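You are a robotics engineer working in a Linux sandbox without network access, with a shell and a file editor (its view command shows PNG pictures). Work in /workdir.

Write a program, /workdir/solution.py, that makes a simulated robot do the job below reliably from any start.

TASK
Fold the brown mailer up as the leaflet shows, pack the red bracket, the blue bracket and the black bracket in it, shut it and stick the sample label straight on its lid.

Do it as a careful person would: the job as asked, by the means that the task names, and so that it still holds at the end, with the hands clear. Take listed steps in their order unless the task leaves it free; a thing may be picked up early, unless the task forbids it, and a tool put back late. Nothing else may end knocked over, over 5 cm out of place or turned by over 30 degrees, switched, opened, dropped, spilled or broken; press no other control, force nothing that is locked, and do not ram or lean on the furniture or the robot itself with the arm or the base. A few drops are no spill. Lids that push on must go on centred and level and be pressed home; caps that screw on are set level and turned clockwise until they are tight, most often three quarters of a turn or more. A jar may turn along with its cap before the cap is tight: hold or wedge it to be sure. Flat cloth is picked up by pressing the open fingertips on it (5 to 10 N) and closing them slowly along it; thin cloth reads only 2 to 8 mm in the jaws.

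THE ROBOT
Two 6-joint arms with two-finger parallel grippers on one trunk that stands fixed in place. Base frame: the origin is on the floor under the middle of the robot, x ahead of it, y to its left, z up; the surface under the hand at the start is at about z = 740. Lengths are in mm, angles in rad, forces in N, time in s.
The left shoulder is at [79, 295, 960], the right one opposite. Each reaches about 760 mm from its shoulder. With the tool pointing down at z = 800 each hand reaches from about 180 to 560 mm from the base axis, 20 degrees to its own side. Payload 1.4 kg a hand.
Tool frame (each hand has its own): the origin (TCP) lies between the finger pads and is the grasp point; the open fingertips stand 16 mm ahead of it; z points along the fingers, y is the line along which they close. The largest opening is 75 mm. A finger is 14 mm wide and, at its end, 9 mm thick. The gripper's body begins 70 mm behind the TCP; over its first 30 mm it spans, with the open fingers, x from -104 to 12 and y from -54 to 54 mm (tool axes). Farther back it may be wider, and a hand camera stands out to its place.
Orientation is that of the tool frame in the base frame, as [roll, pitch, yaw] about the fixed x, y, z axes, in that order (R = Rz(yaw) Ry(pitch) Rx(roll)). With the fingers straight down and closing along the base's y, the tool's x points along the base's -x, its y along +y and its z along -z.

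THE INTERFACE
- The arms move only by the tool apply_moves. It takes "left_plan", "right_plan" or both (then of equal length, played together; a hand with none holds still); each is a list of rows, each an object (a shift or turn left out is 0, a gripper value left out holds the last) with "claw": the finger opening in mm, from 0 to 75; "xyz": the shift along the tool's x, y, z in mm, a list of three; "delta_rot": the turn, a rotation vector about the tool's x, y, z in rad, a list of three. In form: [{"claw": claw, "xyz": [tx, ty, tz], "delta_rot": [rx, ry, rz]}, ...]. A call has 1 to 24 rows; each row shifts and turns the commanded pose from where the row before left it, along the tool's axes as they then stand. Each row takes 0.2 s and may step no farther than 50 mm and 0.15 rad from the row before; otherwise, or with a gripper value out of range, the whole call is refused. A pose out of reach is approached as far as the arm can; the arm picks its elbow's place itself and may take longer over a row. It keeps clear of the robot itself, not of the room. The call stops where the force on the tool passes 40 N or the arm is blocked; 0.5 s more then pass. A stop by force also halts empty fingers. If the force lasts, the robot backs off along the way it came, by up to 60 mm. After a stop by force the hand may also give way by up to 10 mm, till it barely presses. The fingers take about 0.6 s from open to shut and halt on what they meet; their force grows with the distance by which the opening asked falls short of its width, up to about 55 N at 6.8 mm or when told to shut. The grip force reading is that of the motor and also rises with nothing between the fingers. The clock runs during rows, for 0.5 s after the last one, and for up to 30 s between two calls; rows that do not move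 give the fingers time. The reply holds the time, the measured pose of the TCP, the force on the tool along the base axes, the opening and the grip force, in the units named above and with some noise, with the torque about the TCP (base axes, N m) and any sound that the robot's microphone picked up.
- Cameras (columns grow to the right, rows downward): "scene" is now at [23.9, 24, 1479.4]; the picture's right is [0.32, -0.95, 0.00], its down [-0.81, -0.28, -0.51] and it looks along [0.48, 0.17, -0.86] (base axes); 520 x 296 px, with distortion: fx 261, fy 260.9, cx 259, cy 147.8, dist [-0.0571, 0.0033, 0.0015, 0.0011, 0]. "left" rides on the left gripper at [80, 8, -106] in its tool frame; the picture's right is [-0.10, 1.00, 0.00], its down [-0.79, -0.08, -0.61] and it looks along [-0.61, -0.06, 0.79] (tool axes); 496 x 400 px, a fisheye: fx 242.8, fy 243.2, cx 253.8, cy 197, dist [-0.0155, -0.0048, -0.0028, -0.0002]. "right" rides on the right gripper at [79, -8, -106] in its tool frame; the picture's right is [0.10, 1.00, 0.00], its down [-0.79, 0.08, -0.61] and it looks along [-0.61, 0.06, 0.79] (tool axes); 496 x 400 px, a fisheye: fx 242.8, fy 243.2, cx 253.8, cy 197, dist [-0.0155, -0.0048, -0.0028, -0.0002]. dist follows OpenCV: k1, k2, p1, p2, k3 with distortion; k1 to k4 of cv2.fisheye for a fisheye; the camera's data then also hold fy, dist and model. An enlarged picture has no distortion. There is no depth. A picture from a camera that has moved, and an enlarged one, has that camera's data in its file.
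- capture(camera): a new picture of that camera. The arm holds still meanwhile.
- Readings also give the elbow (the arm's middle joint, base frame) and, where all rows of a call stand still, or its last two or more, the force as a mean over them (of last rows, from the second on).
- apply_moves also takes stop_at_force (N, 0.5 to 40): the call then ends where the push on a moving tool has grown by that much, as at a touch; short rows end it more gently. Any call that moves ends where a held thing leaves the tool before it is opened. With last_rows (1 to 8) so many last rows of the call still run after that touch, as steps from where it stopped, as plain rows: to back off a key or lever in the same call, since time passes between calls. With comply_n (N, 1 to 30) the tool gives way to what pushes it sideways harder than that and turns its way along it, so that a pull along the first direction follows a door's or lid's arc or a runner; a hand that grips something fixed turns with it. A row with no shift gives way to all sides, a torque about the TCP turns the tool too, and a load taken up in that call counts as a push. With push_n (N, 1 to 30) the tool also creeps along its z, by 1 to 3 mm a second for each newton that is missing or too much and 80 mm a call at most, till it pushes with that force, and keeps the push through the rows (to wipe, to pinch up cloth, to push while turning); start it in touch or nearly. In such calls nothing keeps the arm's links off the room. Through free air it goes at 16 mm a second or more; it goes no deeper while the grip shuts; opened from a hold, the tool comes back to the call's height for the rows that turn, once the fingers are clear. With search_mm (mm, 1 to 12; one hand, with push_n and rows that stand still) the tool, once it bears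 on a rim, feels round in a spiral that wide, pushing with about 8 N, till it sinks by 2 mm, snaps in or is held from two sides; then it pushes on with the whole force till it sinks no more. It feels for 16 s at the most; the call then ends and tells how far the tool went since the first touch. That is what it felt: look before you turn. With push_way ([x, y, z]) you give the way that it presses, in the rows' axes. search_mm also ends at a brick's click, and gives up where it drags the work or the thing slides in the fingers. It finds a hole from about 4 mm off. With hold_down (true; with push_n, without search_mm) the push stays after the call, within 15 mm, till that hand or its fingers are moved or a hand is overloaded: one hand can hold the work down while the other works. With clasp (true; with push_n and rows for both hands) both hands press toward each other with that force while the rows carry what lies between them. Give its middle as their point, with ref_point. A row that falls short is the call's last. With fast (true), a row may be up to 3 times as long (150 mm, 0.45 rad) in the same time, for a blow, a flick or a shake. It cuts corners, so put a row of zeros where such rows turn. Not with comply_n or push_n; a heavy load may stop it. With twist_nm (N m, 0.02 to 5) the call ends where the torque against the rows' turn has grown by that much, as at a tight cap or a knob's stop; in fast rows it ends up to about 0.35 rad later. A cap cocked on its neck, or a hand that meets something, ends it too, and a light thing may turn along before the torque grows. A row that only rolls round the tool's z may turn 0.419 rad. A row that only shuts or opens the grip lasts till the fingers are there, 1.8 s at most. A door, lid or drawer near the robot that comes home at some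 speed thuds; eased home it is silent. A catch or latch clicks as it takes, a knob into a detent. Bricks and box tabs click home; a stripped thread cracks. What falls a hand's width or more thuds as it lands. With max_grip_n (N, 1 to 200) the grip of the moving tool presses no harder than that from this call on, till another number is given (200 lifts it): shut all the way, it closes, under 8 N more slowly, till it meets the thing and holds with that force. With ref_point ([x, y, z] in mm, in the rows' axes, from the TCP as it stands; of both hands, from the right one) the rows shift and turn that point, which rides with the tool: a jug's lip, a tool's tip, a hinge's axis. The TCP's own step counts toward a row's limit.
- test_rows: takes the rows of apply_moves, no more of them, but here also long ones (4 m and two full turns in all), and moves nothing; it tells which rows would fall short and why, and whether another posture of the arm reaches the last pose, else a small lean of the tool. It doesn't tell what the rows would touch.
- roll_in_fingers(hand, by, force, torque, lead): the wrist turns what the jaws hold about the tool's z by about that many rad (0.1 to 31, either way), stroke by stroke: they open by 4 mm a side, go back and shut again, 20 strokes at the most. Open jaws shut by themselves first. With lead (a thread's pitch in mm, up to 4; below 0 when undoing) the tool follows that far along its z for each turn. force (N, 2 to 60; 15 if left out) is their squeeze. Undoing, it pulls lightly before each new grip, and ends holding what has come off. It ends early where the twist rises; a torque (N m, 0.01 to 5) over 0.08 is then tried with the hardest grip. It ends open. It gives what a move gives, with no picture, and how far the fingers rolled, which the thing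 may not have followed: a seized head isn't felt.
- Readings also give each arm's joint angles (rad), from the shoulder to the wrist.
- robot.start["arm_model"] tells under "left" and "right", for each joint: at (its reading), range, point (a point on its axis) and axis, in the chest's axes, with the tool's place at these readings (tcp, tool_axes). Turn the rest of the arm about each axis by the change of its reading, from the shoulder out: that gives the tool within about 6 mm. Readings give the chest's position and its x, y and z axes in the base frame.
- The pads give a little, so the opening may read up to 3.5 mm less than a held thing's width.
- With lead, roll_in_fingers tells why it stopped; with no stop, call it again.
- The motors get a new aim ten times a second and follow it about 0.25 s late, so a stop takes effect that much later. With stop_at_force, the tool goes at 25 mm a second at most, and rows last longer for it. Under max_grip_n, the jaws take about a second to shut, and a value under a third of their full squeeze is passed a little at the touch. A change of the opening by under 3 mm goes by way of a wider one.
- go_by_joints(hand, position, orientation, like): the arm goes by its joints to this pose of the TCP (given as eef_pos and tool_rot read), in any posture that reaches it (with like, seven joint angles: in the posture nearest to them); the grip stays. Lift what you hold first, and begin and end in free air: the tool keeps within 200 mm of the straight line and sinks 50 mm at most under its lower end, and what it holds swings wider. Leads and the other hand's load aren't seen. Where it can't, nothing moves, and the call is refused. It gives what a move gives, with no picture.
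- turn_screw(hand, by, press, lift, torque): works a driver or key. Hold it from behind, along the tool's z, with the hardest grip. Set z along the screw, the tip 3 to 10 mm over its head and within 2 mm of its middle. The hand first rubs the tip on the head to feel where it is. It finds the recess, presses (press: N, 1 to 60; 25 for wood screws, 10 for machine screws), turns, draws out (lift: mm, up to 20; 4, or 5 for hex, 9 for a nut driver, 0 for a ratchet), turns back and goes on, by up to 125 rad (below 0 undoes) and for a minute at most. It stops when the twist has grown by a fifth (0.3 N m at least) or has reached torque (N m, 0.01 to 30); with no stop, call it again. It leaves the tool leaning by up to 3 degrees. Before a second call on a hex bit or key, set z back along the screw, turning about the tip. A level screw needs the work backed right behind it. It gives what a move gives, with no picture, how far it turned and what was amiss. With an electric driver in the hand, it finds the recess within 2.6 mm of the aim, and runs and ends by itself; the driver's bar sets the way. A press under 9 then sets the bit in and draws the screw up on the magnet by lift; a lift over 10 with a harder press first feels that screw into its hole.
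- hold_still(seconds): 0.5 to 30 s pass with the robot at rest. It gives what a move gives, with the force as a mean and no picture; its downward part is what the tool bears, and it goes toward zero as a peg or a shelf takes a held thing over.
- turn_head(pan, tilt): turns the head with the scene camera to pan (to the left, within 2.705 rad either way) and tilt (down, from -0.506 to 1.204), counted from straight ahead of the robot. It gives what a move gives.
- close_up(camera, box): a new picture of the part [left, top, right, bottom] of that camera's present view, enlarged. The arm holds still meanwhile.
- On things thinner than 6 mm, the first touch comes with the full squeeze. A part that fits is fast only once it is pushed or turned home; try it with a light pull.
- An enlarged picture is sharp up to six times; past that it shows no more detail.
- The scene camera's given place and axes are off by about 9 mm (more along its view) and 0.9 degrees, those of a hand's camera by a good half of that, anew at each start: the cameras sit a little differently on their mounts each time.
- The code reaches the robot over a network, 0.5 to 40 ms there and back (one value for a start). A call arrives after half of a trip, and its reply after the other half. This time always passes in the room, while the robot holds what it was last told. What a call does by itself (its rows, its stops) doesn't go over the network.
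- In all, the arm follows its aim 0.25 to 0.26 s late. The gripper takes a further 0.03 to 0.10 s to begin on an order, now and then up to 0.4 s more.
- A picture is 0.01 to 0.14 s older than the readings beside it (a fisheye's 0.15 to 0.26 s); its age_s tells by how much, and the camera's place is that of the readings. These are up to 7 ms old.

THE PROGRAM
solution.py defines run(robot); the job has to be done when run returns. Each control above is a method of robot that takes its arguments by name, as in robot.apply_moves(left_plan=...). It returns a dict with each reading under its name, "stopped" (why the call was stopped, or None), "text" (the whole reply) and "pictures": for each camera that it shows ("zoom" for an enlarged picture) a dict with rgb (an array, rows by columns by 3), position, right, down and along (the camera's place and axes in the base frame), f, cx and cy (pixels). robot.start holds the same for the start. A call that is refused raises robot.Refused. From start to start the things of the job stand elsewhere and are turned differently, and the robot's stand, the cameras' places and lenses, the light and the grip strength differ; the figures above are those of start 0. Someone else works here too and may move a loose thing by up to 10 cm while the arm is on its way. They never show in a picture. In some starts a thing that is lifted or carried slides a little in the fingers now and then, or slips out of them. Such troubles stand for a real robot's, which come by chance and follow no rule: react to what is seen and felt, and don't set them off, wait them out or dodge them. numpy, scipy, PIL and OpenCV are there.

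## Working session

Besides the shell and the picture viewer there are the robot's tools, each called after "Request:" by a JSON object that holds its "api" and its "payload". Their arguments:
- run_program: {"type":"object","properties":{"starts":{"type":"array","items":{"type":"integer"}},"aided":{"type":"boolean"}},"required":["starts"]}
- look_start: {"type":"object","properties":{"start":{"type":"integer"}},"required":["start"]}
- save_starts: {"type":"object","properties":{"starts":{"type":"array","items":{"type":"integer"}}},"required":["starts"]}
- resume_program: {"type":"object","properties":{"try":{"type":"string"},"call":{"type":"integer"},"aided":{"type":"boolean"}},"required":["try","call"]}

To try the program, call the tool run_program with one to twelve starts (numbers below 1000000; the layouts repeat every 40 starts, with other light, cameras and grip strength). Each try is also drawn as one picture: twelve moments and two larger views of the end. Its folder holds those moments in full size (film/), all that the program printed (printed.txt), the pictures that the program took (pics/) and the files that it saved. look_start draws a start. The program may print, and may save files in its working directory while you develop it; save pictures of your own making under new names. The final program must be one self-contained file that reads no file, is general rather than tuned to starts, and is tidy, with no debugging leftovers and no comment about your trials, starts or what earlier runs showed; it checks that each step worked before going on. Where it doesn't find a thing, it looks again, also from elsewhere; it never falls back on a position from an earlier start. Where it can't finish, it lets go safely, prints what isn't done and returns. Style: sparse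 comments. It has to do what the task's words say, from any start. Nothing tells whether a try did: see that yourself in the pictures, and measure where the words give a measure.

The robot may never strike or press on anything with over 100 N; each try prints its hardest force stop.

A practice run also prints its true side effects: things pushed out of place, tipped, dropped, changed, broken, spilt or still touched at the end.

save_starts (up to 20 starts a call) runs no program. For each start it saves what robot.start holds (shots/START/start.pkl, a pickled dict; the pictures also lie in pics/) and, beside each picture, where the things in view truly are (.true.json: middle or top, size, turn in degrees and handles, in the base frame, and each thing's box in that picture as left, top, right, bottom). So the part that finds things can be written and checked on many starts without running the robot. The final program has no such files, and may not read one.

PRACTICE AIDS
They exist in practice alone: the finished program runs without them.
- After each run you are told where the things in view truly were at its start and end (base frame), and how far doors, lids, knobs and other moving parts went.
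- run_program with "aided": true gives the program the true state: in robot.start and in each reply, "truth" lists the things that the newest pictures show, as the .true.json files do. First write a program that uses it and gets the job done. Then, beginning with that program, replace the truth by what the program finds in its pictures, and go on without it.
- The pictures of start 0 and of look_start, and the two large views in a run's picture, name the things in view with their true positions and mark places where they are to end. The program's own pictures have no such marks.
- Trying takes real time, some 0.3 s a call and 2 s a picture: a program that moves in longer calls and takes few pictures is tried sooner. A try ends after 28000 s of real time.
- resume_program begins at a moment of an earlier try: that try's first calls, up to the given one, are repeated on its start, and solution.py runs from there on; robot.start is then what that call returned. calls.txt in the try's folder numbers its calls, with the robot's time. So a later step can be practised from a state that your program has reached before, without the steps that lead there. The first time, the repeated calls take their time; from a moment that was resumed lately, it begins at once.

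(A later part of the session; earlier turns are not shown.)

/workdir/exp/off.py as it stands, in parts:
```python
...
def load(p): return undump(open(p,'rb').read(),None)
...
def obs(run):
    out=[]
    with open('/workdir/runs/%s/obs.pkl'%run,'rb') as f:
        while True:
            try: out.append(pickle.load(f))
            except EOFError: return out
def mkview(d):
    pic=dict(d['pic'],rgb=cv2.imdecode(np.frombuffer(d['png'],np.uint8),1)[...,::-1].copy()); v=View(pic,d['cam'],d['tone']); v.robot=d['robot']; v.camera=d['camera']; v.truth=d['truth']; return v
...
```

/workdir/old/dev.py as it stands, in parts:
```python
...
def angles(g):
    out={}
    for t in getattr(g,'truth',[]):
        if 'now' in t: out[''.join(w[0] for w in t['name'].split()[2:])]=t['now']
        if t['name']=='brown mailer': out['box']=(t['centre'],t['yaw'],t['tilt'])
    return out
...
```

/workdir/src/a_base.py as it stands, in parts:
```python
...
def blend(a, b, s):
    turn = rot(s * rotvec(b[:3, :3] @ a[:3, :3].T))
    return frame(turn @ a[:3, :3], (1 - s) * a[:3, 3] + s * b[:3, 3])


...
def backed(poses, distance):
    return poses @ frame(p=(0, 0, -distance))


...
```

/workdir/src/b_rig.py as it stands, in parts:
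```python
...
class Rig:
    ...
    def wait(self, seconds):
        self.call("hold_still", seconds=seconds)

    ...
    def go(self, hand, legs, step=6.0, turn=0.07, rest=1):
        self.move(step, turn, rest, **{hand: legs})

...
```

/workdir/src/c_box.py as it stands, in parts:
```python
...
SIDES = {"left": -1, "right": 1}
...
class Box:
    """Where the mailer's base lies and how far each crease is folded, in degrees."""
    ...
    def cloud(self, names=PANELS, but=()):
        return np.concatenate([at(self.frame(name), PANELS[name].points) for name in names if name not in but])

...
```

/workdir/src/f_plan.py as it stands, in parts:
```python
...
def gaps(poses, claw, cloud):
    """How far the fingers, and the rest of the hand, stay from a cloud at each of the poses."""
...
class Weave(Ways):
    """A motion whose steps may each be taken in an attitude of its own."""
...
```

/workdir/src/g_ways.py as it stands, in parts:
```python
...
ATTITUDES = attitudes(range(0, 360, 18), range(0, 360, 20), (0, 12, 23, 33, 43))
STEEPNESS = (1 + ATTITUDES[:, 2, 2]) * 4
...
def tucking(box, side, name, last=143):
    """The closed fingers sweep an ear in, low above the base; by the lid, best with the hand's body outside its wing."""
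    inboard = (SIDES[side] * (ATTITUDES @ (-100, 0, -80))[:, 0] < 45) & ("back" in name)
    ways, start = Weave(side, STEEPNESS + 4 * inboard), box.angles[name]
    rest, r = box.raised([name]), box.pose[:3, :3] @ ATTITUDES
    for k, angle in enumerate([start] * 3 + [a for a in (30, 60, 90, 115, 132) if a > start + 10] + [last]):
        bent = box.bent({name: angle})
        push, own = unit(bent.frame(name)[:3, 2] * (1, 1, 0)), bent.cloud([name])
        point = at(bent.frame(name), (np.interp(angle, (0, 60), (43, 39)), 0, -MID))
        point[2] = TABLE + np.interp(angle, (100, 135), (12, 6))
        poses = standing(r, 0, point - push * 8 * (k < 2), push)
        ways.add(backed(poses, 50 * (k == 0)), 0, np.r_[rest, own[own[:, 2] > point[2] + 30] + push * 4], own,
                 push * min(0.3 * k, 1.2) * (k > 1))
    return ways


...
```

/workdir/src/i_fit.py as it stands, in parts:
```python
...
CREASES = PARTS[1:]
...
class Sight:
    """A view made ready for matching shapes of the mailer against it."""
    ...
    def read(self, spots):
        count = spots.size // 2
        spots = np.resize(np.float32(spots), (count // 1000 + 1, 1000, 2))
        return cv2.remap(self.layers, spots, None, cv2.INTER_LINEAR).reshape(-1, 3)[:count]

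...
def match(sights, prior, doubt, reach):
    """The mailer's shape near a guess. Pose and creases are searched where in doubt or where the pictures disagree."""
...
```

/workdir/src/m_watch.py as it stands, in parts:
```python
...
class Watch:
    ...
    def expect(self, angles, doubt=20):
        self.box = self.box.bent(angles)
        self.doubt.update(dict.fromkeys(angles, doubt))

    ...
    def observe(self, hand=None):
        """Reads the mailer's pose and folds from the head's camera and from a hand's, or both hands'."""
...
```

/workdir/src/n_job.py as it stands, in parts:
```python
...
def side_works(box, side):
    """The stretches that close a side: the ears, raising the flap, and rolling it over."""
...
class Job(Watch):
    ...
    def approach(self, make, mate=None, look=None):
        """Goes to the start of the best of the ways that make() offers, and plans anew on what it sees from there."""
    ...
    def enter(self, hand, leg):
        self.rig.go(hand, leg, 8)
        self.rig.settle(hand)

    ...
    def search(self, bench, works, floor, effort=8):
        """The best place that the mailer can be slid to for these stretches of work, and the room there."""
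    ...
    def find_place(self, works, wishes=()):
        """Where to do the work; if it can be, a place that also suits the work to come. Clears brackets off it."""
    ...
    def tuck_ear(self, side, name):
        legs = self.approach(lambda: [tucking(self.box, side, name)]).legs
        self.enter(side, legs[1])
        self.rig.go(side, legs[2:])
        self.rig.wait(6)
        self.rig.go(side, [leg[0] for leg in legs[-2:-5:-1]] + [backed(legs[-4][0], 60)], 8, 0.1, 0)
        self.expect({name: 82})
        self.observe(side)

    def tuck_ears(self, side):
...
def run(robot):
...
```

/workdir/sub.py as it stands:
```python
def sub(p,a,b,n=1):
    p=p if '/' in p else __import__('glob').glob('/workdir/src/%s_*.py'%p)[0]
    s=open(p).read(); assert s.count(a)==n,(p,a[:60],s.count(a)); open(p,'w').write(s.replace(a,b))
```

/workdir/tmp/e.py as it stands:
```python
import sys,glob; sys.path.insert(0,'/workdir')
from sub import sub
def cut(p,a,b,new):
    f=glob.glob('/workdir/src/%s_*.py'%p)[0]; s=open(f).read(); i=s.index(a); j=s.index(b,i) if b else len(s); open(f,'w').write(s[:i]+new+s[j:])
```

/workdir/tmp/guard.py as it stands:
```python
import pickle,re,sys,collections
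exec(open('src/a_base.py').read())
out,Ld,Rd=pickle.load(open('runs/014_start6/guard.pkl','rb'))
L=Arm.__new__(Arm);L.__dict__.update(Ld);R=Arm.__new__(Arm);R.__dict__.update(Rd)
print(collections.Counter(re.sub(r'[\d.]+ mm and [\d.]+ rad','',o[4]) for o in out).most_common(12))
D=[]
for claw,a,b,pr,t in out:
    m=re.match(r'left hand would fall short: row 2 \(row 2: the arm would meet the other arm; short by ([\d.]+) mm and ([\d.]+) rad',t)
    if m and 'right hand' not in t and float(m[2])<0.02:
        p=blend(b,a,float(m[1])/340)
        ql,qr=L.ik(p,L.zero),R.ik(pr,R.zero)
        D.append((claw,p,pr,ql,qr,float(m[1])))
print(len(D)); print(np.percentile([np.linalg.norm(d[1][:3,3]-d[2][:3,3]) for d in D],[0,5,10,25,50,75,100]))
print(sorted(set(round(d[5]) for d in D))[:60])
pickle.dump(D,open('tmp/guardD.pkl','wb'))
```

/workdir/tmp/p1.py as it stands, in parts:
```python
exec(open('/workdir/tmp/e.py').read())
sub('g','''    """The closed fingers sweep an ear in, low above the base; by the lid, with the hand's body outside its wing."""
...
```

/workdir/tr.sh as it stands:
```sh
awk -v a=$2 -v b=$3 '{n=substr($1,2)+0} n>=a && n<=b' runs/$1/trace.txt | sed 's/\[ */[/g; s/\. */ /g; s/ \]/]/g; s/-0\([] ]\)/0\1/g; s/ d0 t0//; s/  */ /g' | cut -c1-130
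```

```bash
cd /workdir && cat > tmp/p2.py <<'EOF'
exec(open('/workdir/tmp/e.py').read())
sub('g','''    inboard = (SIDES[side] * (ATTITUDES @ (-100, 0, -80))[:, 0] < 45) & ("back" in name)
    ways, start = Weave(side, STEEPNESS + 4 * inboard), box.angles[name]
''','''    start = box.angles[name]
    inboard = (SIDES[side] * (ATTITUDES @ (-100, 0, -80))[:, 0] < 45) & ("back" in name and start < 35)
    ways = Weave(side, STEEPNESS + 4 * inboard)
''')
sub('n','''        legs = self.approach(lambda: [tucking(self.box, side, name)]).legs
        self.enter(side, legs[1])
        self.rig.go(side, legs[2:])
        self.rig.wait(6)
        self.rig.go(side, [leg[0] for leg in legs[-2:-5:-1]] + [backed(legs[-4][0], 60)], 8, 0.1, 0)
        self.expect({name: 82})
        self.observe(side)
''','''        """Stops short where the hand would swing through the lid's wing, and sweeps on from another side."""
        whole = self.approach(lambda: [tucking(self.box, side, name)]).legs
        legs, wing = whole[:6 if self.box.angles[name] < 35 else None], self.box.cloud([side + " wing"])
        for leg in whole[len(legs):]:
            if gaps(np.array([blend(legs[-1][0], leg[0], k / 4) for k in (1, 2, 3, 4)]), 0, wing).min() < -2:
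                break
            legs.append(leg)
        self.enter(side, legs[1])
        self.rig.go(side, legs[2:])
        self.rig.wait(6)
        self.rig.go(side, [leg[0] for leg in legs[-2:-5:-1]] + [backed(legs[-4][0], 60)], 8, 0.1, 0)
        self.expect({name: 82 - 11 * (len(whole) - len(legs))})
        self.observe(side)
        if len(legs) < len(whole) and 35 <= self.box.angles[name] < 72:
            self.tuck_ear(side, name)
''')
EOF
python3 tmp/p2.py; cat exp/dev.py | head -120; tail -5 runs/136_start29/log.txt; ls runs/136_start29 | head -20; ls -la --time-style=full-iso runs/136_start29/*.state | awk '{print $7,$9}' | sort | cut -c1-8,19- | tr '\n' ' '
```

```text
import pickle, base64, zlib, time
np.set_printoptions(suppress=True,linewidth=200,precision=2)
_call=Rig.call
def _counted(self,name,**a):
    self.ncalls=getattr(self,'ncalls',0)+1
    r=_call(self,name,**a)
    odd=[l for l in r['text'].split('\n') if not l.startswith(('clock','left_','right_','chest','head pan','taken','stops so far')) and 'joints allow' not in l and 'times; it has' not in l]
    if odd or r['stopped']: print('  [%d]'%self.ncalls,' | '.join(odd).replace('; the commanded pose is now the measured one','').replace(', approached as far as the arm can','')[:200])
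    if 'truth' in r: self.truth=r['truth']
    return r
Rig.call=_counted
def dump(obj,name,calls):
    class P(pickle.Pickler):
        def persistent_id(s,o):
            if o is ROBOT[0]: return 'robot'
            if isinstance(o,type) and o.__name__ in MINE: return o.__name__
    with open(name+'.state','wb') as f: P(f).dump(obj)
def undump(data,robot):
    import io
    class U(pickle.Unpickler):
        def persistent_load(s,k): return robot if k=='robot' else globals()[k]
    ROBOT[0]=robot
    return U(io.BytesIO(data)).load()
ROBOT=[object()]; MINE=('Rig','Arm','Eye','Box','Bench','Job','View')
   withdraw #962
   #975 (417 -134 -99) d12  lw=87
   ERR#975 lw:87/103 
   ERR#981 rw:117/103 
smooth_label #981 2648s
calls.txt
film
film.png
log.txt
obs.pkl
pics
printed.txt
s103.state
s122.state
s150.state
s179.state
s207.state
s231.state
s255.state
s283.state
s332.state
s384.state
s427.state
s489.state
s562.state
06:05:24 runs/136_start29/s83.state 06:06:03 runs/136_start29/s103.state 06:06:45 runs/136_start29/s122.state 06:07:39 runs/136_start29/s150.state 06:08:32 runs/136_start29/s179.state 06:09:19 runs/136_start29/s207.state 06:10:50 runs/136_start29/s231.state 06:12:23 runs/136_start29/s255.state 06:13:35 runs/136_start29/s283.state 06:15:53 runs/136_start29/s332.state 06:18:19 runs/136_start29/s384.state 06:20:07 runs/136_start29/s427.state 06:22:33 runs/136_start29/s489.state 06:26:33 runs/136_start29/s562.state 06:31:17 runs/136_start29/s633.state 06:36:35 runs/136_start29/s707.state 06:38:14 runs/136_start29/s749.state 06:38:57 runs/136_start29/s776.state 06:39:39 runs/136_start29/s802.state 06:44:19 runs/136_start29/s902.state 06:45:19 runs/136_start29/s931.state 06:45:43 runs/136_start29/s943.state 06:46:47 runs/136_start29/s981.state 
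```

```bash
cd /workdir && sed -n '330,345p' runs/136_start29/calls.txt | cut -c1-150; sed -n 1,200p exp/aid.py | cut -c1-200; nproc; cat src/m_watch.py
```

```text
330 567.2 s close_up
331 567.2 s capture
332 567.3 s capture
333 581.5 s apply_moves
334 581.5 s close_up
335 581.5 s capture
336 582.5 s apply_moves
337 584.4 s apply_moves
338 585.3 s apply_moves
339 586.4 s apply_moves
340 591.8 s apply_moves
341 592.9 s apply_moves
342 594.2 s apply_moves
343 599.6 s apply_moves
344 600.3 s apply_moves
345 600.3 s close_up
NAMES={'front wall':'front','back wall':'back','lid':'lid','tuck':'tuck','tuck flap':'tuck','lid tuck':'tuck'}
for _s in SIDES: NAMES.update({_s+' outer wall':_s+' outer',_s+' wall top':_s+' top',_s+' inner wall':_s+' inner',_s+' front ear':_s+' front ear',_s+' back ear':_s+' back ear',_s+' lid wing':_s+' wing
MINE=MINE+('Watch',)
def pz(T): return '(%.0f %.0f %.0f)'%(*T[:2,3],np.degrees(yaw_of(T)))
def sh(n): return ''.join(w[0] for w in n.split()) if ' ' in n else n
def tpose(t,z=TABLE): return flat(*t['centre'][:2],rad(t['yaw']),z)
_look=Watch.look
def _look2(self,camera,points=None,pad=8):
    v=_look(self,camera,points,pad); v.truth=getattr(self.rig,'truth',[]); v.arms={h:(a.pose,a.q.copy(),a.width) for h,a in self.rig.arms.items()}
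    return v
Watch.look=_look2
def record(self,kind,views,**more):
    out=[dict(png=cv2.imencode('.png',v.pic['rgb'][...,::-1])[1].tobytes(),pic={k:x for k,x in v.pic.items() if k!='rgb'},cam=v.cam,camera=v.camera,tone=self.rig.eyes[v.camera].tone,robot=v.robot,trut
    with open('obs.pkl','ab') as f: pickle.dump(dict(kind=kind,call=self.rig.ncalls,views=out,blocks=dict(self.bench.blocks),front=self.bench.front,gauge=getattr(self,'gauge',None),locked=list(self.lo
def true_box(self,views):
    ang=dict(getattr(self,'true',self.box).angles); pose=None; tilt=0; seen=set()
    for v in views:
        for t in v.truth:
            n=t['name'].replace('brown mailer ','')
            if 'now' in t and n in NAMES: ang[NAMES[n]]=t['now']; seen.add(NAMES[n])
            if t['name']=='brown mailer': pose=tpose(t); tilt=t['tilt']
    if pose is None: pose=self.box.pose
    else:
        if not hasattr(self,'gauge'): self.gauge=self.box.pose@inv(pose); print('gauge',at(self.gauge,pose[:3,3])-pose[:3,3],np.degrees(yaw_of(self.gauge)).round(1))
        pose=self.gauge@pose
    for n in ang:
        if n not in seen and self.doubt.get(n,0)>6: ang[n]=self.box.angles[n]
    b=Box(pose,ang); b.tilt=tilt; b.seen=seen
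    return b
def telling(self,old,new,hand):
    d=distances(new.pose,old.pose); s=' '.join('%s=%.0f'%(sh(k),v) for k,v in new.angles.items() if abs(v-getattr(self,'said',{}).get(k,0))>2.5)
    self.said=dict(getattr(self,'said',{}),**{k:v for k,v in new.angles.items() if abs(v-getattr(self,'said',{}).get(k,0))>2.5})
    if s or d>4: print('   #%d'%self.rig.ncalls,(pz(new.pose)+' d%.0f'%d if d>4 else ''),'tilt%d'%new.tilt if new.tilt>2 else '',s)
def _observe(self,hand=None):
    views=self.views(hand); more=[]; b=true_box(self,views)
    for n in [n for n,d in self.doubt.items() if d>6][:4]:
        if n not in b.seen:
            x,y,z=b.cloud([n]).mean(0); self.rig.call('turn_head',pan=float(np.arctan2(y,x)),tilt=float(min(1.2,np.arctan2(1479-z,np.hypot(x,y)-30))))
            more.append(self.look('scene')); b=true_box(self,views+more)
    if more: self.rig.call('turn_head',pan=0.1,tilt=1.035)
    record(self,'box',views,hand=hand,prior=(self.box.pose,dict(self.box.angles),dict(self.doubt)),true=(b.pose,b.angles,b.seen,b.tilt))
    telling(self,self.box,b,hand); self.true=b; self.box=Box(b.pose,b.angles); self.doubt={n:d for n,d in self.doubt.items() if n not in b.seen and d<24}
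_real=Watch.observe
def _observe_un(self,hand=None):
    seen=[]; old,doubt=self.box,dict(self.doubt); self.look=lambda *b:(seen.append(Watch.look(self,*b)),seen[-1])[1]
    try: _real(self,hand)
    finally:
        del self.look
        new=self.box; new.tilt=0; err=''
        if any(v.truth for v in seen):
            self.box=old; b=self.true=true_box(self,seen); self.box=new; new.tilt=b.tilt
            err=' '.join('%s:%.0f/%.0f'%(sh(k),new.angles[k],b.angles[k]) for k in b.seen if abs(new.angles[k]-b.angles[k])>(7 if k.split()[-1] not in ('top','inner') else 14) and not (k.split()[0] in
            if distances(new.pose,b.pose)>6: err+=' pose%s'%pz(b.pose)
            record(self,'box',seen,hand=hand,prior=(old.pose,dict(old.angles),doubt),true=(b.pose,b.angles,b.seen,b.tilt))
        else: record(self,'box',seen,hand=hand,prior=(old.pose,dict(old.angles),doubt),true=(new.pose,new.angles,set(),0))
        telling(self,old,new,hand)
        if err or len(seen)>3: print('   ERR#%d'%self.rig.ncalls,err,'%dviews'%len(seen) if len(seen)>3 else '')
Watch.observe=_observe_un if globals().get('UNAIDED') else _observe
_lol=Watch.label_on_lid
def _lol2(self):
    p=_lol(self); print('   label',None if p is None else '%s %.1f'%(p[:2,3].round(),np.degrees(wrap(yaw_of(p),np.pi)))); return p
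Watch.label_on_lid=_lol2
_approach=Job.approach
def _approach2(self,make,mate=None,look=None):
    import traceback
    f=traceback.extract_stack()[-2].name
    try: w=_approach(self,make,mate,look)
    except Failed: print('   in',f); raise
    if w.room<4: print('   %s %s room %.0f'%(f,w.hand,w.room))
    return w
Job.approach=_approach2
_fp=Job.find_place
def _fp2(self,works,wishes=()):
    t=time.time(); p=_fp(self,works,wishes)
    print('   place',pz(p) if distances(p,self.box.pose)>1 else 'stay','%.0f'%self.rate(self.bench,works,p[None],-12)[0],['%.0f'%self.rate(self.bench,[w],p[None],-12)[0] for w in wishes],'%.0fs'%(time
Job.find_place=_fp2
_pending=Job.pending
def _pending2(self):
    what,step=_pending(self); self.step=(getattr(step,'func',step).__name__ if step else 'end'); self.nstep=getattr(self,'nstep',0)+1
    self.rig.last=None; dump(self,'s%d'%self.rig.ncalls,0)
    print('%s #%d %.0fs'%(self.step+''.join(' '+a[:3] for a in getattr(step,'args',())),self.rig.ncalls,time.time()-T0))
    if self.step in STOP or self.nfail>=MAXFAIL or self.nstep>STEPS or time.time()-T0>globals().get("TMAX",9e9): raise SystemExit
    return what,step
Job.pending=_pending2
_wd=Job.withdraw; Job.nfail=0
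def _wd2(self):
    self.nfail+=1; print('   withdraw #%d'%self.rig.ncalls); self.rig.look('scene',zoom_box(self.rig,self.box.cloud(),30)); _wd(self)
Job.withdraw=_wd2
for _n in ('sight_bracket','sight_label'):
    def _w(self,*a,_f=getattr(Watch,_n),_n=_n):
        seen=[]; self.look=lambda *b: (seen.append(Watch.look(self,*b)),seen[-1])[1]
        try: p=_f(self,*a)
        finally: del self.look
        record(self,_n,seen,args=a,found=p); r=p
        if p is not None and _n=='sight_bracket':
            if p[1]: print('   lies',a[0])
            p=p[0]
        name=a[0]+' bracket' if _n=='sight_bracket' else 'sample label'; t=[t for t in seen[0].truth if t['name']==name]
        if p is None: print('   no',name,'in',seen[0].camera)
        elif t and hasattr(self,'gauge'):
            e=inv(self.gauge@tpose(t[0],p[2,3]))@p; a=np.degrees(wrap(yaw_of(e),np.pi))
            if np.abs(e[:2,3]).max()>5 or abs(a)>10: print('   %s in %s off'%(name,seen[0].camera),e[:2,3].round(),a.round())
        return r
    setattr(Watch,_n,_w)
import sys,io
STEPS=globals().get('STEPS',99)
STOP=globals().get('STOP',()); MAXFAIL=globals().get('MAXFAIL',2)
def run(robot):
    global T0,print; T0=time.time()
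    import builtins; print=lambda *a,**k: builtins.print(*a,**dict(dict(file=open('log.txt','a')),**k))
    try:
        if 'STATE' in globals():
            jobs=[undump(zlib.decompress(base64.b64decode(S)),robot) for S in STATE]
            job=min(jobs,key=lambda j:sum(np.abs(j.rig[h].q-np.array(robot.start[h+'_joint angles'])[JOINTS]).sum() for h in HANDS)); job.nfail=job.nstep=0; job.rig.ncalls0=job.rig.ncalls
            if 'prepare' in globals(): prepare(job)
        else:
            ROBOT[0]=robot; job=Job(robot); job.get_ready(); job.observe()
            if 'prepare' in globals(): prepare(job)
        job.work()
    except SystemExit: pass
    except Failed as e: print('GAVE UP',e)
    except Exception:
        import traceback; print(traceback.format_exc())
def fine(job,names):
    import traceback
    f=Rig.go
    def go(self,hand,legs,step=6.0,turn=0.07,rest=1):
        st=[x.name for x in traceback.extract_stack()]
        if isinstance(legs,list) and any(n in st for n in names) and 'approach' not in st:
            for k,l in enumerate(legs): f(self,hand,l,step,turn,rest*(k==len(legs)-1))
        else: f(self,hand,legs,step,turn,rest)
    Rig.go=go
def trace(job,names,cams=None,tag=''):
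    "prints after every move of these Job methods"
    import traceback
    for fn in ('move','grip','wait'):
        def w(self,*a,_f=getattr(Rig,fn),_fn=fn,**k):
            r=_f(self,*a,**k); st=[f for f in traceback.extract_stack() if f.name in names]
            if st and not any(f.name in ('travel','approach') for f in traceback.extract_stack()):
                hs=[h for h in k if h in HANDS]+[h for h in HANDS if (_fn=='grip' and a[0]==h)] or [getattr(job,'lasthand','left')]; h=job.lasthand=hs[0]; A=self[h]; n=self.ncalls
                b=job.box
                if any(f.name in globals().get('SEEN',()) for f in traceback.extract_stack()): b=job.true=true_box(job,[job.look(h)])
                B=inv(b.pose); e=rotvec((B@A.pose)[:3,:3]@(B@A.aim)[:3,:3].T)
                print('#%d %s'%(n,_fn[0]),h[0],at(B@A.pose,TIP).round(),'err',(at(B@A.pose,TIP)-at(B@A.aim,TIP)).round(),np.degrees(e).round(),'w%.1f/%.0f g%.0f F%.0f'%(A.width,A.claw,A.squeeze,np.lin
                      ' '.join('%s=%.0f'%(sh(k),b.angles[k]) for k in WATCHED if k in getattr(b,'seen',[]) and abs(b.angles[k])>2.5),'d%.0f t%d'%(distances(b.pose,job.box.pose),getattr(b,'tilt',0)),fi
            return r
        setattr(Rig,fn,w)
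Job.troubles=property(lambda self:(Failed,self.rig.robot.Refused))
2


# ---------------------------------------------------------------- keeping track of things

def finger_solids(arm):
    return [at(arm.pose, (block.corners + Y * arm.width / 2) * (1, s, 1)) for block in FINGER for s in (1, -1)]


def arm_solids(arm):
    """Convex pieces that together cover an arm."""
    joints = [at(link, p) for link, p in zip(arm.links(arm.q), arm.points)]
    ball = unit(vec(*[p for p in product((-1, 0, 1), repeat=3) if any(p)]))
    centres = balls(arm, arm.pose)[LINKS]
    limbs = [np.r_[a + ball * 50, b + ball * 45] for a, b in zip(joints[1:3], joints[2:4])]
    return (finger_solids(arm) + [at(arm.pose, block.corners) for block in BODY] + limbs
            + [c + ball * (r + 3) for c, r in zip(centres, RADII[LINKS]) if np.isfinite(c).all()])


class Watch:
    """What is known of the things on the bench."""

    def __init__(self, robot):
        self.rig = Rig(robot)
        self.bench, self.box, self.label = Bench(), None, None
        self.brackets, self.lies, self.doubt, self.locked = {}, {}, {}, []

    def look(self, camera, points=None, pad=8):
        """A view, and the parts of the robot that stand in it."""
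        view = self.rig.look(camera, None if points is None or camera != "scene" else zoom_box(self.rig, points, pad))
        view.robot = [solid for hand, arm in self.rig.arms.items()
                      for solid in (finger_solids(arm) if hand == camera else arm_solids(arm))]
        return view

    def expect(self, angles, doubt=20):
        self.box = self.box.bent(angles)
        self.doubt.update(dict.fromkeys(angles, doubt))

    def in_box(self, pose):
        return (np.abs(at(inv(self.box.pose), pose[:3, 3])[:2]) < (WALL_X, WALL_Y)).all()

    def place_bracket(self, colour, pose, lies=False):
        self.bench = self.bench.without(colour)
        self.brackets[colour], self.lies[colour] = pose, lies
        if not self.in_box(pose):
            self.bench.put(colour, pose, *np.c_[BRACKET[lies].min((0, 1)), BRACKET[lies].max((0, 1))])

    def place_label(self, pose):
        self.label = pose
        self.bench.put("feeder", pose, *FEEDER)
        self.bench.put("label", pose, (-32, 32), (-42, 40), (-8, 8))

    def sight_bracket(self, colour, camera, near=None):
        """A bracket's pose and whether it lies on its side, or None."""
        view = self.look(camera, None if near is None else near + cuboid((-130, 130), (-130, 130), [0]), 0)
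        hidden = self.bench.solids("tray", "fixtures", "feeder") * (colour != "red")
        rough = find_bracket(view, colour, view.robot + hidden, near)
        if rough is None:
            return None
        if near is None:
            return rough, False
        rough = shifted(rough, Z * CARD * self.in_box(rough))
        starts = [(self.brackets[colour], self.lies[colour])] if colour in self.brackets else []
        starts += [(rough, False), (rough, True), (rough @ flat(0, 0, np.pi, 0), True)]
        ends = view.cam[:3, 3], rough[:3, 3] + Z * 18
        screens = [self.box.cloud([name]) for name in PANELS if at(inv(self.box.frame(name)), ends)[:, 2].prod() < 0]
        *found, share = fit_bracket(view, colour, starts, hidden, screens)
        return found if share > 0.15 else None

    def spot(self, colour, *cameras, wide="scene"):
        """Finds a bracket anew: near its last place with the cameras, else anywhere. Tells whether it was seen."""
        for camera in cameras + (None,) * bool(wide):
            near = self.brackets[colour] if camera else (self.sight_bracket(colour, wide) or [None])[0]
            found = None if near is None else self.sight_bracket(colour, camera or wide, near[:3, 3])
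            if found and (camera in (None, "scene") or gap(found[0], near)[0] < 12):
                self.place_bracket(colour, *found)
                return True
        return False

    def sight_label(self, camera, near=None):
        view = self.look(camera, None if near is None else near + cuboid((-130, 130), (-130, 130), [0]), 0)
        found = [on_feeder(view, pose) for pose in find_label(view, near=near)]
        return next((pose for pose in found if pose is not None), None)

    def spot_label(self, *cameras, wide="scene"):
        for camera in cameras + (None,) * bool(wide):
            near = self.label if camera else self.sight_label(wide)
            found = None if near is None else self.sight_label(camera or wide, near[:3, 3])
            if found is not None:
                self.place_label(found)
                return True
        return False

    def label_on_lid(self):
        """The label's pose from where it should be on the lid, or None."""
        place = label_places(self.box)[0]
        found = find_label(self.look("scene", self.box.cloud(), 12), place[2, 3], place[:3, 3])
        return inv(place) @ found[0] if found else None

    def views(self, hand, pad=8):
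        return [self.look(camera, self.box.cloud(), pad) for camera in ("scene", *([hand] if hand else HANDS))]

    def observe(self, hand=None):
        """Reads the mailer's pose and folds from the head's camera and from a hand's, or both hands'."""
        doubt = {name: self.doubt.get(name, 3) for name in CREASES}
        for side in self.locked:
            doubt.update(dict.fromkeys(flap(side) + EARS[side], 1))
        for pad, reach in ((8, 3), (50, 5), (300, 6)):
            box, left, tally = match([Sight(view, self.box) for view in self.views(hand, pad)], self.box, doubt, reach)
            moved = distances(box.pose, self.box.pose)
            if lost(tally) < 0.3:
                self.box, self.doubt = box, {name: d for name, d in left.items() if d > 7}
                if moved < 35 and pad < 300:
                    return
        if lost(tally) >= 0.3:
            raise Lost("the mailer doesn't lie on the bench as it should")
```

```bash
cd /workdir && cat > tmp/cpu.py <<'EOF'
exec(open('exp/off.py').read())
for s in (29,34,28):
    C=[l.split() for l in open('runs/136_start%d/calls.txt'%s) if l[0].isdigit()]
    t=np.array([float(c[1]) for c in C]); n=[c[3] for c in C]; d=np.diff(np.r_[0,t])
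    after=np.array([False]+[a in('capture','close_up') for a in n[:-1]])
    mv=np.array([a not in('capture','close_up') for a in n])
    print(s,len(C),'end',t[-1],'pics',(~mv).sum(),'t after pic',d[after].sum().round(),'other moves',d[mv&~after].sum().round(),'n>15s',(d>15).sum(),d[d>15].sum().round())
O=[o for o in obs('136_start29') if o['kind']=='box']; print(len(O))
import cProfile,pstats
def f():
    for o in O[5::12]:
        b=Box(*o['prior'][:2]); doubt={n:o['prior'][2].get(n,3) for n in CREASES}
        match([Sight(mkview(v),b) for v in o['views']],b,doubt,3)
t=time.process_time(); cProfile.run('f()','tmp/prof'); print(len(O[5::12]),time.process_time()-t)
pstats.Stats('tmp/prof').sort_stats('tottime').print_stats(8)
EOF
OMP_NUM_THREADS=1 python3 tmp/cpu.py | cut -c1-150; head -20 src/a_base.py; grep -h "place " runs/136_start29/log.txt | cut -c1-80
```

```text
29 981 end 1745.9 pics 333 t after pic 626.0 other moves 1119.0 n>15s 4 108.0
34 1003 end 1841.9 pics 334 t after pic 650.0 other moves 1190.0 n>15s 7 144.0
28 999 end 1596.5 pics 377 t after pic 712.0 other moves 883.0 n>15s 4 126.0
102
9 4.992196485999999
Tue Dec 22 06:59:49 2026    tmp/prof

         207870 function calls (207180 primitive calls) in 5.889 seconds

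   Ordered by: internal time
   List reduced from 209 to 8 due to restriction <8>

   ncalls  tottime  percall  cumtime  percall filename:lineno(function)
      105    1.243    0.012    3.713    0.035 <string>:84(rims)
     1889    0.766    0.000    0.766    0.000 {method 'reduce' of 'numpy.ufunc' objects}
      105    0.597    0.006    0.597    0.006 {remap}
      105    0.487    0.005    0.740    0.007 <string>:38(in_sight)
    20298    0.245    0.000    0.245    0.000 {fillPoly}
       22    0.207    0.009    0.207    0.009 {imdecode}
     1502    0.163    0.000    0.165    0.000 <string>:76(at)


import re
from contextlib import contextmanager, suppress
from copy import copy
from functools import cached_property, partial
from itertools import product

import cv2
import numpy as np
from scipy.ndimage import map_coordinates
from scipy.optimize import least_squares
from scipy.spatial import ConvexHull
from scipy.spatial.transform import Rotation

TABLE = 740.0
HANDS = ("left", "right")
X, Y, Z = np.eye(3)
rad = np.radians


class Failed(Exception):
   place (380 255 -120) 21 ['-7'] 23s
   place (380 255 -140) 18 ['-4'] 10s
   place stay 12 [] 1s
   place (420 330 -130) 17 [] 10s
   place (440 105 -90) 11 ['14', '14'] 10s
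   place stay 12 ['12'] 4s
   place stay 11 [] 2s
   place (440 30 -100) 9 ['1', '-2'] 98s
   place (440 105 -90) 18 ['-1'] 83s
   place (460 155 -100) 4 [] 142s
   place (420 -20 -100) 16 ['-99'] 20s
   place (400 -120 -100) 12 [] 7s
   place (400 -120 -100) 12 ['4'] 6s
```

```bash
cd /workdir && env | grep -i -E "omp|blas|thread"; python3 -c "import threadpoolctl" ; python3 -c "
import numpy as np; np.show_config()" | grep -i -E '"name"|openblas conf' | head -6; cat > tmp/cpu2.py <<'EOF'
exec(open('exp/off.py').read())
j=load('runs/136_start29/s489.state'); side='right'
work,*later=side_works(j.box,side); t=time.time(); c=time.process_time()
j.search(j.bench,[work],-8,3); print('%.1f %.1f'%(time.time()-t,time.process_time()-c))
EOF
for k in 1 2 3 4; do python3 tmp/cpu2.py & done; wait; echo; for k in 1 2 3 4; do OMP_NUM_THREADS=1 OPENBLAS_NUM_THREADS=1 python3 tmp/cpu2.py & done; wait
```

```text
      "name": "gcc",
      "name": "cython",
      "name": "gcc",
      "name": "scipy-openblas",
      "openblas configuration": "OpenBLAS 0.3.30  USE64BITINT DYNAMIC_ARCH NO_AFFINITY Haswell MAX_THREADS=64",
      "name": "scipy-openblas",
20.3 6.7
20.7 6.8
21.1 6.6
21.1 6.7

19.1 6.6
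20.2 6.7
20.8 6.7
20.8 6.7
Traceback (most recent call last):
  File "<string>", line 1, in <module>
    import threadpoolctl
ModuleNotFoundError: No module named 'threadpoolctl'
numpy/__config__.py:155: UserWarning: Install `pyyaml` for better output
  warnings.warn("Install `pyyaml` for better output", stacklevel=1)
```

```bash
cd /workdir && cat > tmp/cpu3.py <<'EOF'
exec(open('exp/off.py').read())
import cProfile,pstats
j=load('runs/136_start29/s489.state'); side='right'
work,*later=side_works(j.box,side)
cProfile.run('j.find_place([work],later)','tmp/prof')
pstats.Stats('tmp/prof').sort_stats('tottime').print_stats(14)
EOF
python3 tmp/cpu3.py | cut -c1-120 | tail -24; cat tmp/dry3.py; sed -n '/^class Arm/,$p' src/a_base.py
```

```text
Tue Dec 22 07:01:27 2026    tmp/prof

         3398053 function calls (3398046 primitive calls) in 21.323 seconds

   Ordered by: internal time
   List reduced from 242 to 14 due to restriction <14>

   ncalls  tottime  percall  cumtime  percall filename:lineno(function)
     2960    2.224    0.001    2.802    0.001 <string>:20(distance)
     2281    1.897    0.001    3.591    0.002 <string>:123(distance)
     6087    1.746    0.000    4.469    0.001 <string>:197(ik)
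   146110    1.543    0.000    1.543    0.000 {method 'reduce' of 'numpy.ufunc' objects}
     2657    0.969    0.000    1.095    0.000 <string>:138(trunk_gap)
     2637    0.909    0.000    5.433    0.002 <string>:58(balls)
     2134    0.604    0.000    0.744    0.000 <string>:187(links)
     6432    0.422    0.000    0.527    0.000 <string>:53(rot)
     1366    0.318    0.000    0.324    0.000 <string>:48(spread)


exec(open('/workdir/exp/dry.py').read().rsplit('if __name__',1)[0])
_mk=mkjob
def go(st,n):
    global mkjob
    j0=load('runs/%s.state'%st); mkjob=lambda *a: j0; j=dry(0); pe=j.pending; cnt=[0]; print('=====',st)
    def pending():
        w,s=pe(); cnt[0]+=1
        return (None,None) if cnt[0]>n else (w,s)
    j.pending=pending; j.work()
for a in sys.argv[1:]:
    st,n=a.split(':'); go(st,int(n))
class Arm:
    """Kinematics. `error` holds the joints' offsets from their readings, then the shoulder's misplacement."""

    def __init__(self, hand, start):
        model = start["arm_model"][hand]
        chest = np.array(start["chest position"], float)
        self.hand = hand
        self.side = 1 if hand == "left" else -1
        self.points = np.array(model["point"])[JOINTS] + chest
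        self.axes = unit(np.array(model["axis"])[JOINTS])
        self.twists = [np.r_[np.c_[np.cross(np.eye(3), a), np.cross(p, a)], np.zeros((1, 4))]
                       for p, a in zip(self.points, self.axes)]
        self.zero = np.array(model["at"])[JOINTS]
        self.limits = np.array(model["range"])[JOINTS]
        axes = Rotation.from_matrix(np.array(model["tool_axes"]).T).as_matrix()
        self.tool = frame(axes, model["tcp"] + chest)
        self.error = np.zeros(11)
        self.command = read_pose(start, hand)
        self.astray = 0.0
        self.claw, self.contact = 75.0, TIP
        self.bias = np.zeros(6)
        self.want = self.push = np.zeros(6)
        self.note(start)
        self.forget()

    def forget(self):
        """Takes where the arm is for where it should be."""
        self.aim, self.want, self.push = self.pose, self.q, np.zeros(3)
        self.trend = self.lag = np.zeros(6)

    def note(self, reply):
        self.q = np.array(reply[self.hand + "_joint angles"])[JOINTS]
        self.lag = (self.want - self.q) * self.push.any()
        self.read = read_pose(reply, self.hand)
        self.force = np.array(reply[self.hand + "_wrist_force"])
        self.width, self.squeeze = reply[self.hand + "_width"], reply[self.hand + "_grip_force"]

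    def links(self, q):
        t, out = np.eye(4), []
        for twist, d in zip(self.twists, (q - self.zero).T[..., None, None]):
            t = t @ (np.eye(4) + np.sin(d) * twist + (1 - np.cos(d)) * (twist @ twist))
            out.append(t)
        return out

    def fk(self, q):
        return self.links(q)[-1] @ self.tool

    def ik(self, goal):
        """Joint angles for one pose or a stack of them; nan beyond reach."""
        x, y, z, p = np.moveaxis(goal[..., :3, :], -1, 0)
        wrist = p + WRIST[0] * x + WRIST[2] * z - self.points[0] * (1, 1, 0) - self.points[1] * Z
        bearing = np.arctan2(wrist[..., 1], wrist[..., 0])
        out = np.stack([np.cos(bearing), np.sin(bearing), 0 * bearing], -1)
        pitch = np.arctan2(dot(z, out), z[..., 2]) % (2 * np.pi)
        r, h = dot(wrist, out) - 20 - 74 * np.sin(pitch), wrist[..., 2] - 74 * np.cos(pitch)
        upper, fore = 264.0, np.hypot(60, 245)
        with np.errstate(invalid="ignore"):
            elbow = np.arccos((r * r + h * h - upper ** 2 - fore ** 2) / (2 * upper * fore))
        shoulder = np.arctan2(r, h) - np.arctan2(fore * np.sin(elbow), upper + fore * np.cos(elbow))
        across = np.cos(pitch)[..., None] * out - np.sin(pitch)[..., None] * Z
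        return np.stack([-self.side * bearing, shoulder, elbow + CROOK, pitch - shoulder - elbow - CROOK,
                         np.arccos(np.clip(-self.side * dot(z, np.cross(Z, out)), -1, 1)),
                         self.side * np.arctan2(dot(y, across), dot(x, across))], -1)

    def margin(self, q):
        return np.nan_to_num(np.minimum(q - self.limits[:, 0], self.limits[:, 1] - q).min(-1), nan=-1)

    def sag(self, q):
        """The joints' unread bending under the arm's weight; left out for a stack of postures."""
        if q.ndim > 1:
            return 0
        links = self.links(q)
        p = np.array([at(l, p) for l, p in zip(links, self.points)])
        axes = np.array([l[:3, :3] @ a for l, a in zip(links, self.axes)])
        centres = np.array([p[0], (p[1] + p[2]) / 2, (p[2] + p[3]) / 2, p[4], p[5],
                            at(links[-1] @ self.tool, (-40, 0, -90))])
        moments = np.cumsum((MASSES[:, None] * centres)[::-1], 0)[::-1] - np.cumsum(MASSES[::-1])[::-1, None] * p
        return GIVE * 9.81e-3 * (moments[:, 0] * axes[:, 1] - moments[:, 1] * axes[:, 0])

    def shoulder(self, error):
        return frame(p=error[6:9]) @ hinge(self.points[0], (error[9], error[10], 0), 1)

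    def truly(self, q, error=None, sag=None):
        error = self.error if error is None else error
        return self.shoulder(error) @ self.fk(q + error[:6] + (self.sag(q) if sag is None else sag))

    def solve(self, goal):
        """Joint readings that put the tool truly at goal."""
        q = self.ik(inv(self.shoulder(self.error)) @ goal)
        return q - self.error[:6] - self.sag(q)

    def strain(self, q, force):
        """How far the command has to lead each joint for the tips to press with a force."""
        links = self.links(q)
        tip = links[-1] @ self.tool @ np.r_[self.contact, 1]
        return SOFT / 1000 * np.stack([dot(l[..., :3, :3] @ a, np.cross((tip - l @ np.r_[p, 1])[..., :3], force))
                                       for l, a, p in zip(links, self.axes, self.points)], -1)

    def stretch(self, a, b):
        """The gap between two postures. Much beyond 1, the robot takes the arm for blocked."""
        d = self.fk(a) - self.fk(b)
        return np.maximum(np.linalg.norm(d[..., :3, 3], axis=-1) / 96, np.linalg.norm(d[..., :3, :3], axis=(-2, -1)) / 0.395)

    def order(self, goal, push):
        """The next pose to command so that the tool is at goal while its tips press with push (N)."""
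        q = self.solve(goal)
        if self.margin(q) < 0:
            raise Failed("a pose is out of the %s arm's reach" % self.hand)
        self.trend = np.clip(self.trend + (q - self.want) / 0.004, -1, 1)
        self.aim, self.want, self.push = goal, q, push
        lead = DRAG * self.trend - self.bias
        if push.any():
            more = self.strain(q, push)
            full = self.stretch(q, q + more)
            lagging = max(self.stretch(q - self.lag, q + more) - full, 0)
            lead = lead + more * min(1, np.clip(1.13 - lagging, 0.5, 1) / full)
        return self.fk(np.clip(q + lead, self.limits[:, 0] + 0.015, self.limits[:, 1] - 0.015))

    @property
    def pose(self):
        return self.truly(self.q)


# ---------------------------------------------------------------- cameras

def camera_pose(pic):
    axes = np.column_stack([pic["right"], pic["down"], pic["along"]])
    return frame(Rotation.from_matrix(axes).as_matrix(), pic["position"])


def pixels(pic, q):
    x, y, z = q[..., 0], q[..., 1], q[..., 2]
    if pic.get("model") == "fisheye":
        r = np.hypot(x, y) + 1e-9
        th = np.arctan2(r, z)
        s = th * np.polyval(np.r_[pic["dist"][::-1], 1], th * th) / r
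        u, v = x * s, y * s
    else:
        u, v = x / np.maximum(z, 1), y / np.maximum(z, 1)
        if pic.get("model") == "radial":
            k1, k2, p1, p2, k3 = pic["dist"]
            r2 = np.minimum(u * u + v * v, 3)
            s = 1 + r2 * (k1 + r2 * (k2 + r2 * k3))
            u, v = (u * s + 2 * p1 * u * v + p2 * (r2 + 2 * u * u),
                    v * s + p1 * (r2 + 2 * v * v) + 2 * p2 * u * v)
    return np.stack([pic["cx"] + pic["f"] * u, pic["cy"] + pic.get("fy", pic["f"]) * v], -1)


def project(pic, cam, points):
    return pixels(pic, at(inv(cam), points))


def sample(image, uv):
    return map_coordinates(image, [uv[..., 1], uv[..., 0]], order=1, cval=np.nan)
```

```bash
cd /workdir && python3 lg.py 136:26 | cut -c1-420 | tail -12; echo; tail -32 runs/136_start29/log.txt | cut -c1-200; bash tr.sh 136_start29 943 1010 | head -30; sed -n '/^def label_places/,$p' src/g_ways.py
```

```text
lift_front #149 274s
lift_front #177 323s; #205 front=29
lift_front #205 367s; place (440 205 -140) 18 ['-16'] 21s; #223 (445 212 -140) d8 front=47; #226 lo=3
set_front #226 443s; place stay 16 [] 0s; #253 front=85 lfe=-8 rfe=-3
set_back #253 513s; place (400 305 -140) 13 [] 5s; #267 rfe=-8; #303 (470 259 -142) d9 back=86 lbe=-10 rbe=-11 rw=-13
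tuck_ears lef #303 643s; place (460 155 -80) 11 ['16', '16'] 9s; #319 back=84 lw=3; #338 front=82 lfe=85; #349 lbe=87
raise_flap lef #358 792s; place stay 14 ['14'] 2s; #362 back=81; #380 lt=42 li=9; #394 back=85 lo=38 lt=21
close_side lef #403 903s; place stay 15 [] 2s; #419 front=86; [454] heard: click, click; #459 lo=89 lt=79 li=102 lbe=85; #468 lfe=90 lbe=90
tuck_ears rig #468 1033s; place (380 155 -80) 4 ['-5', '-11'] 99s; #508 li=99; #525 (383 157 -77) d5 rfe=84; tuck_ear right room 1; #536 lw=1 rbe=82
raise_flap rig #546 1289s; place (400 205 -90) 8 ['7'] 41s; #582 ri=-3; #610 rt=5 ri=0; #624 rt=25 ri=31; #627 rt=20 ri=36; #638 ro=38 ri=9
close_side rig #647 1622s; place stay 8 [] 7s; #659 ri=12 rbe=85; #776 (407 212 -86) d14 ro=93 rt=73 ri=83; ERR#776 rt:73/55 rbe:87/98 rfe:84/98 ri:83/18; ERR#791 rt:73/53 ri:83/18 ro:93/14 pose(385 421 -78) 9views
GAVE UP mailer doesn't lie on bench as it should

   place (400 -120 -100) 12 [] 7s
   #819   rw=-11
   #836   tuck=-1 lw=-0 rw=32
   #851   rw=173
   #863   lid=-4 tuck=53 rw=170
   #877   lw=35
   #882   lw=31
   #894 (400 -130 -94) d20  lw=172 rw=105
   place (400 -120 -100) 12 ['4'] 6s
   #902 (407 -128 -98) d13  lw=103 rw=110
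shut #902 2500s
   ERR#906 rw:111/104 
   #914 (406 -129 -98) d4  
   #924 (409 -129 -101) d7  back=91 lid=81 tuck=82
   ERR#924 tuck:82/95 
   #931   front=87 rw=117
   ERR#931 rw:117/103 
press_lid #931 2560s
   #934   tuck=89
   ERR#934 rw:117/103 
   #943   lid=92 tuck=85
   ERR#943 rw:117/103 
lay_label #943 2585s
   no sample label in scene
   lay_label left room -2
  [962] right hand out of reach: row 4 (row 4: the arm would meet the other arm; short by 6.0 mm and 0.0 rad)
While trying to lay the label on the lid: the arms are in each other's way
   withdraw #962
   #975 (417 -134 -99) d12  lw=87
   ERR#975 lw:87/103 
   ERR#981 rw:117/103 
smooth_label #981 2648s
#947 m r [-96 110 74] err [0 1 -1] [0 0 0] w30 1/30 g0 F3 
#948 m r [-96 110 74] err [0 1 -1] [0 0 0] w30 1/30 g0 F3 
#949 g r [-97 112 82] err [-1 3 7] [2 0 -1] w0 1/0 g51 F4 
#950 m r [-85 81 144] err [0 1 -1] [0 0 0] w0 1/0 g51 F3 
#956 m r [12 -22 68] err [0 0 0] [0 0 0] w0 1/0 g51 F1 
#959 m l [18 27 65] err [0 -1 1] [0 0 -1] w0 0/0 g36 F9 
#960 m r [13 -21 74] err [1 1 0] [1 0 0] w14 1/14 g0 F2 
#961 m r [12 -60 79] err [0 2 1] [0 0 0] w14 1/14 g0 F2 
def label_places(box):
    return [box.pose @ flat(18, 4, turn, 59) for turn in (0, np.pi)]


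def labelling(box, hand, label, place):
    """A pinch on the label's overhang takes it off the feeder and lays it on the lid."""
    slope, slant, flip = options((25, 35, 45), (-75, -55, -35, -18, 0, 18, 35, 55, 75), (1, -1))
    ways = Ways(hand, np.abs(slope - 25) / 8 + np.abs(slant) / 25, but=["label"])
    ways.place = place

    def grip(slope, up):
        edge = stack(tipped(Z, -90) @ tipped(-Y, slope), xyz(np.sign(slant) * np.minimum(np.abs(slant) / 3, 18), -26, up))
        return gripping(edge, 0 * X, slant, flip)

    pick, lay = label @ grip(slope, 0), place @ grip(slope + 8, 9)
    ways.add(backed(pick, 45), 30, box.cloud())
    ways.add(pick, 30, box.cloud())
    ways.add(shifted(pick, Z * 15 - label[:3, 1] * 10), 0)
    ways.add(shifted(pick, Z * 70 - label[:3, 1] * 30), 0)
    ways.add(shifted(lay, Z * 60), 0)
    ways.add(lay, 0, box.cloud(but=["lid"]))
    for back, up in ((0, 6), (14, 6), (40, 10), (60, 40)):
        ways.add(shifted(lay, Z * up - place[:3, 1] * back), 14)
    return ways.helped(dabbing(other(hand), place, [FAR_END]), slice(-5, None, 2))


def dabbing(hand, place, spots, cloud=NOTHING):
    """The closed fingertips press on spots of the label."""
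    ways = Ways(hand, (1 + LEVEL[:, 2, 2]) * 8)
    for spot in spots:
        poses = place @ standing(LEVEL, 0, vec(*spot, 0))
        ways.add(shifted(poses, Z * 22), 0, cloud)
        ways.add(poses, 0, cloud)
    return ways
```

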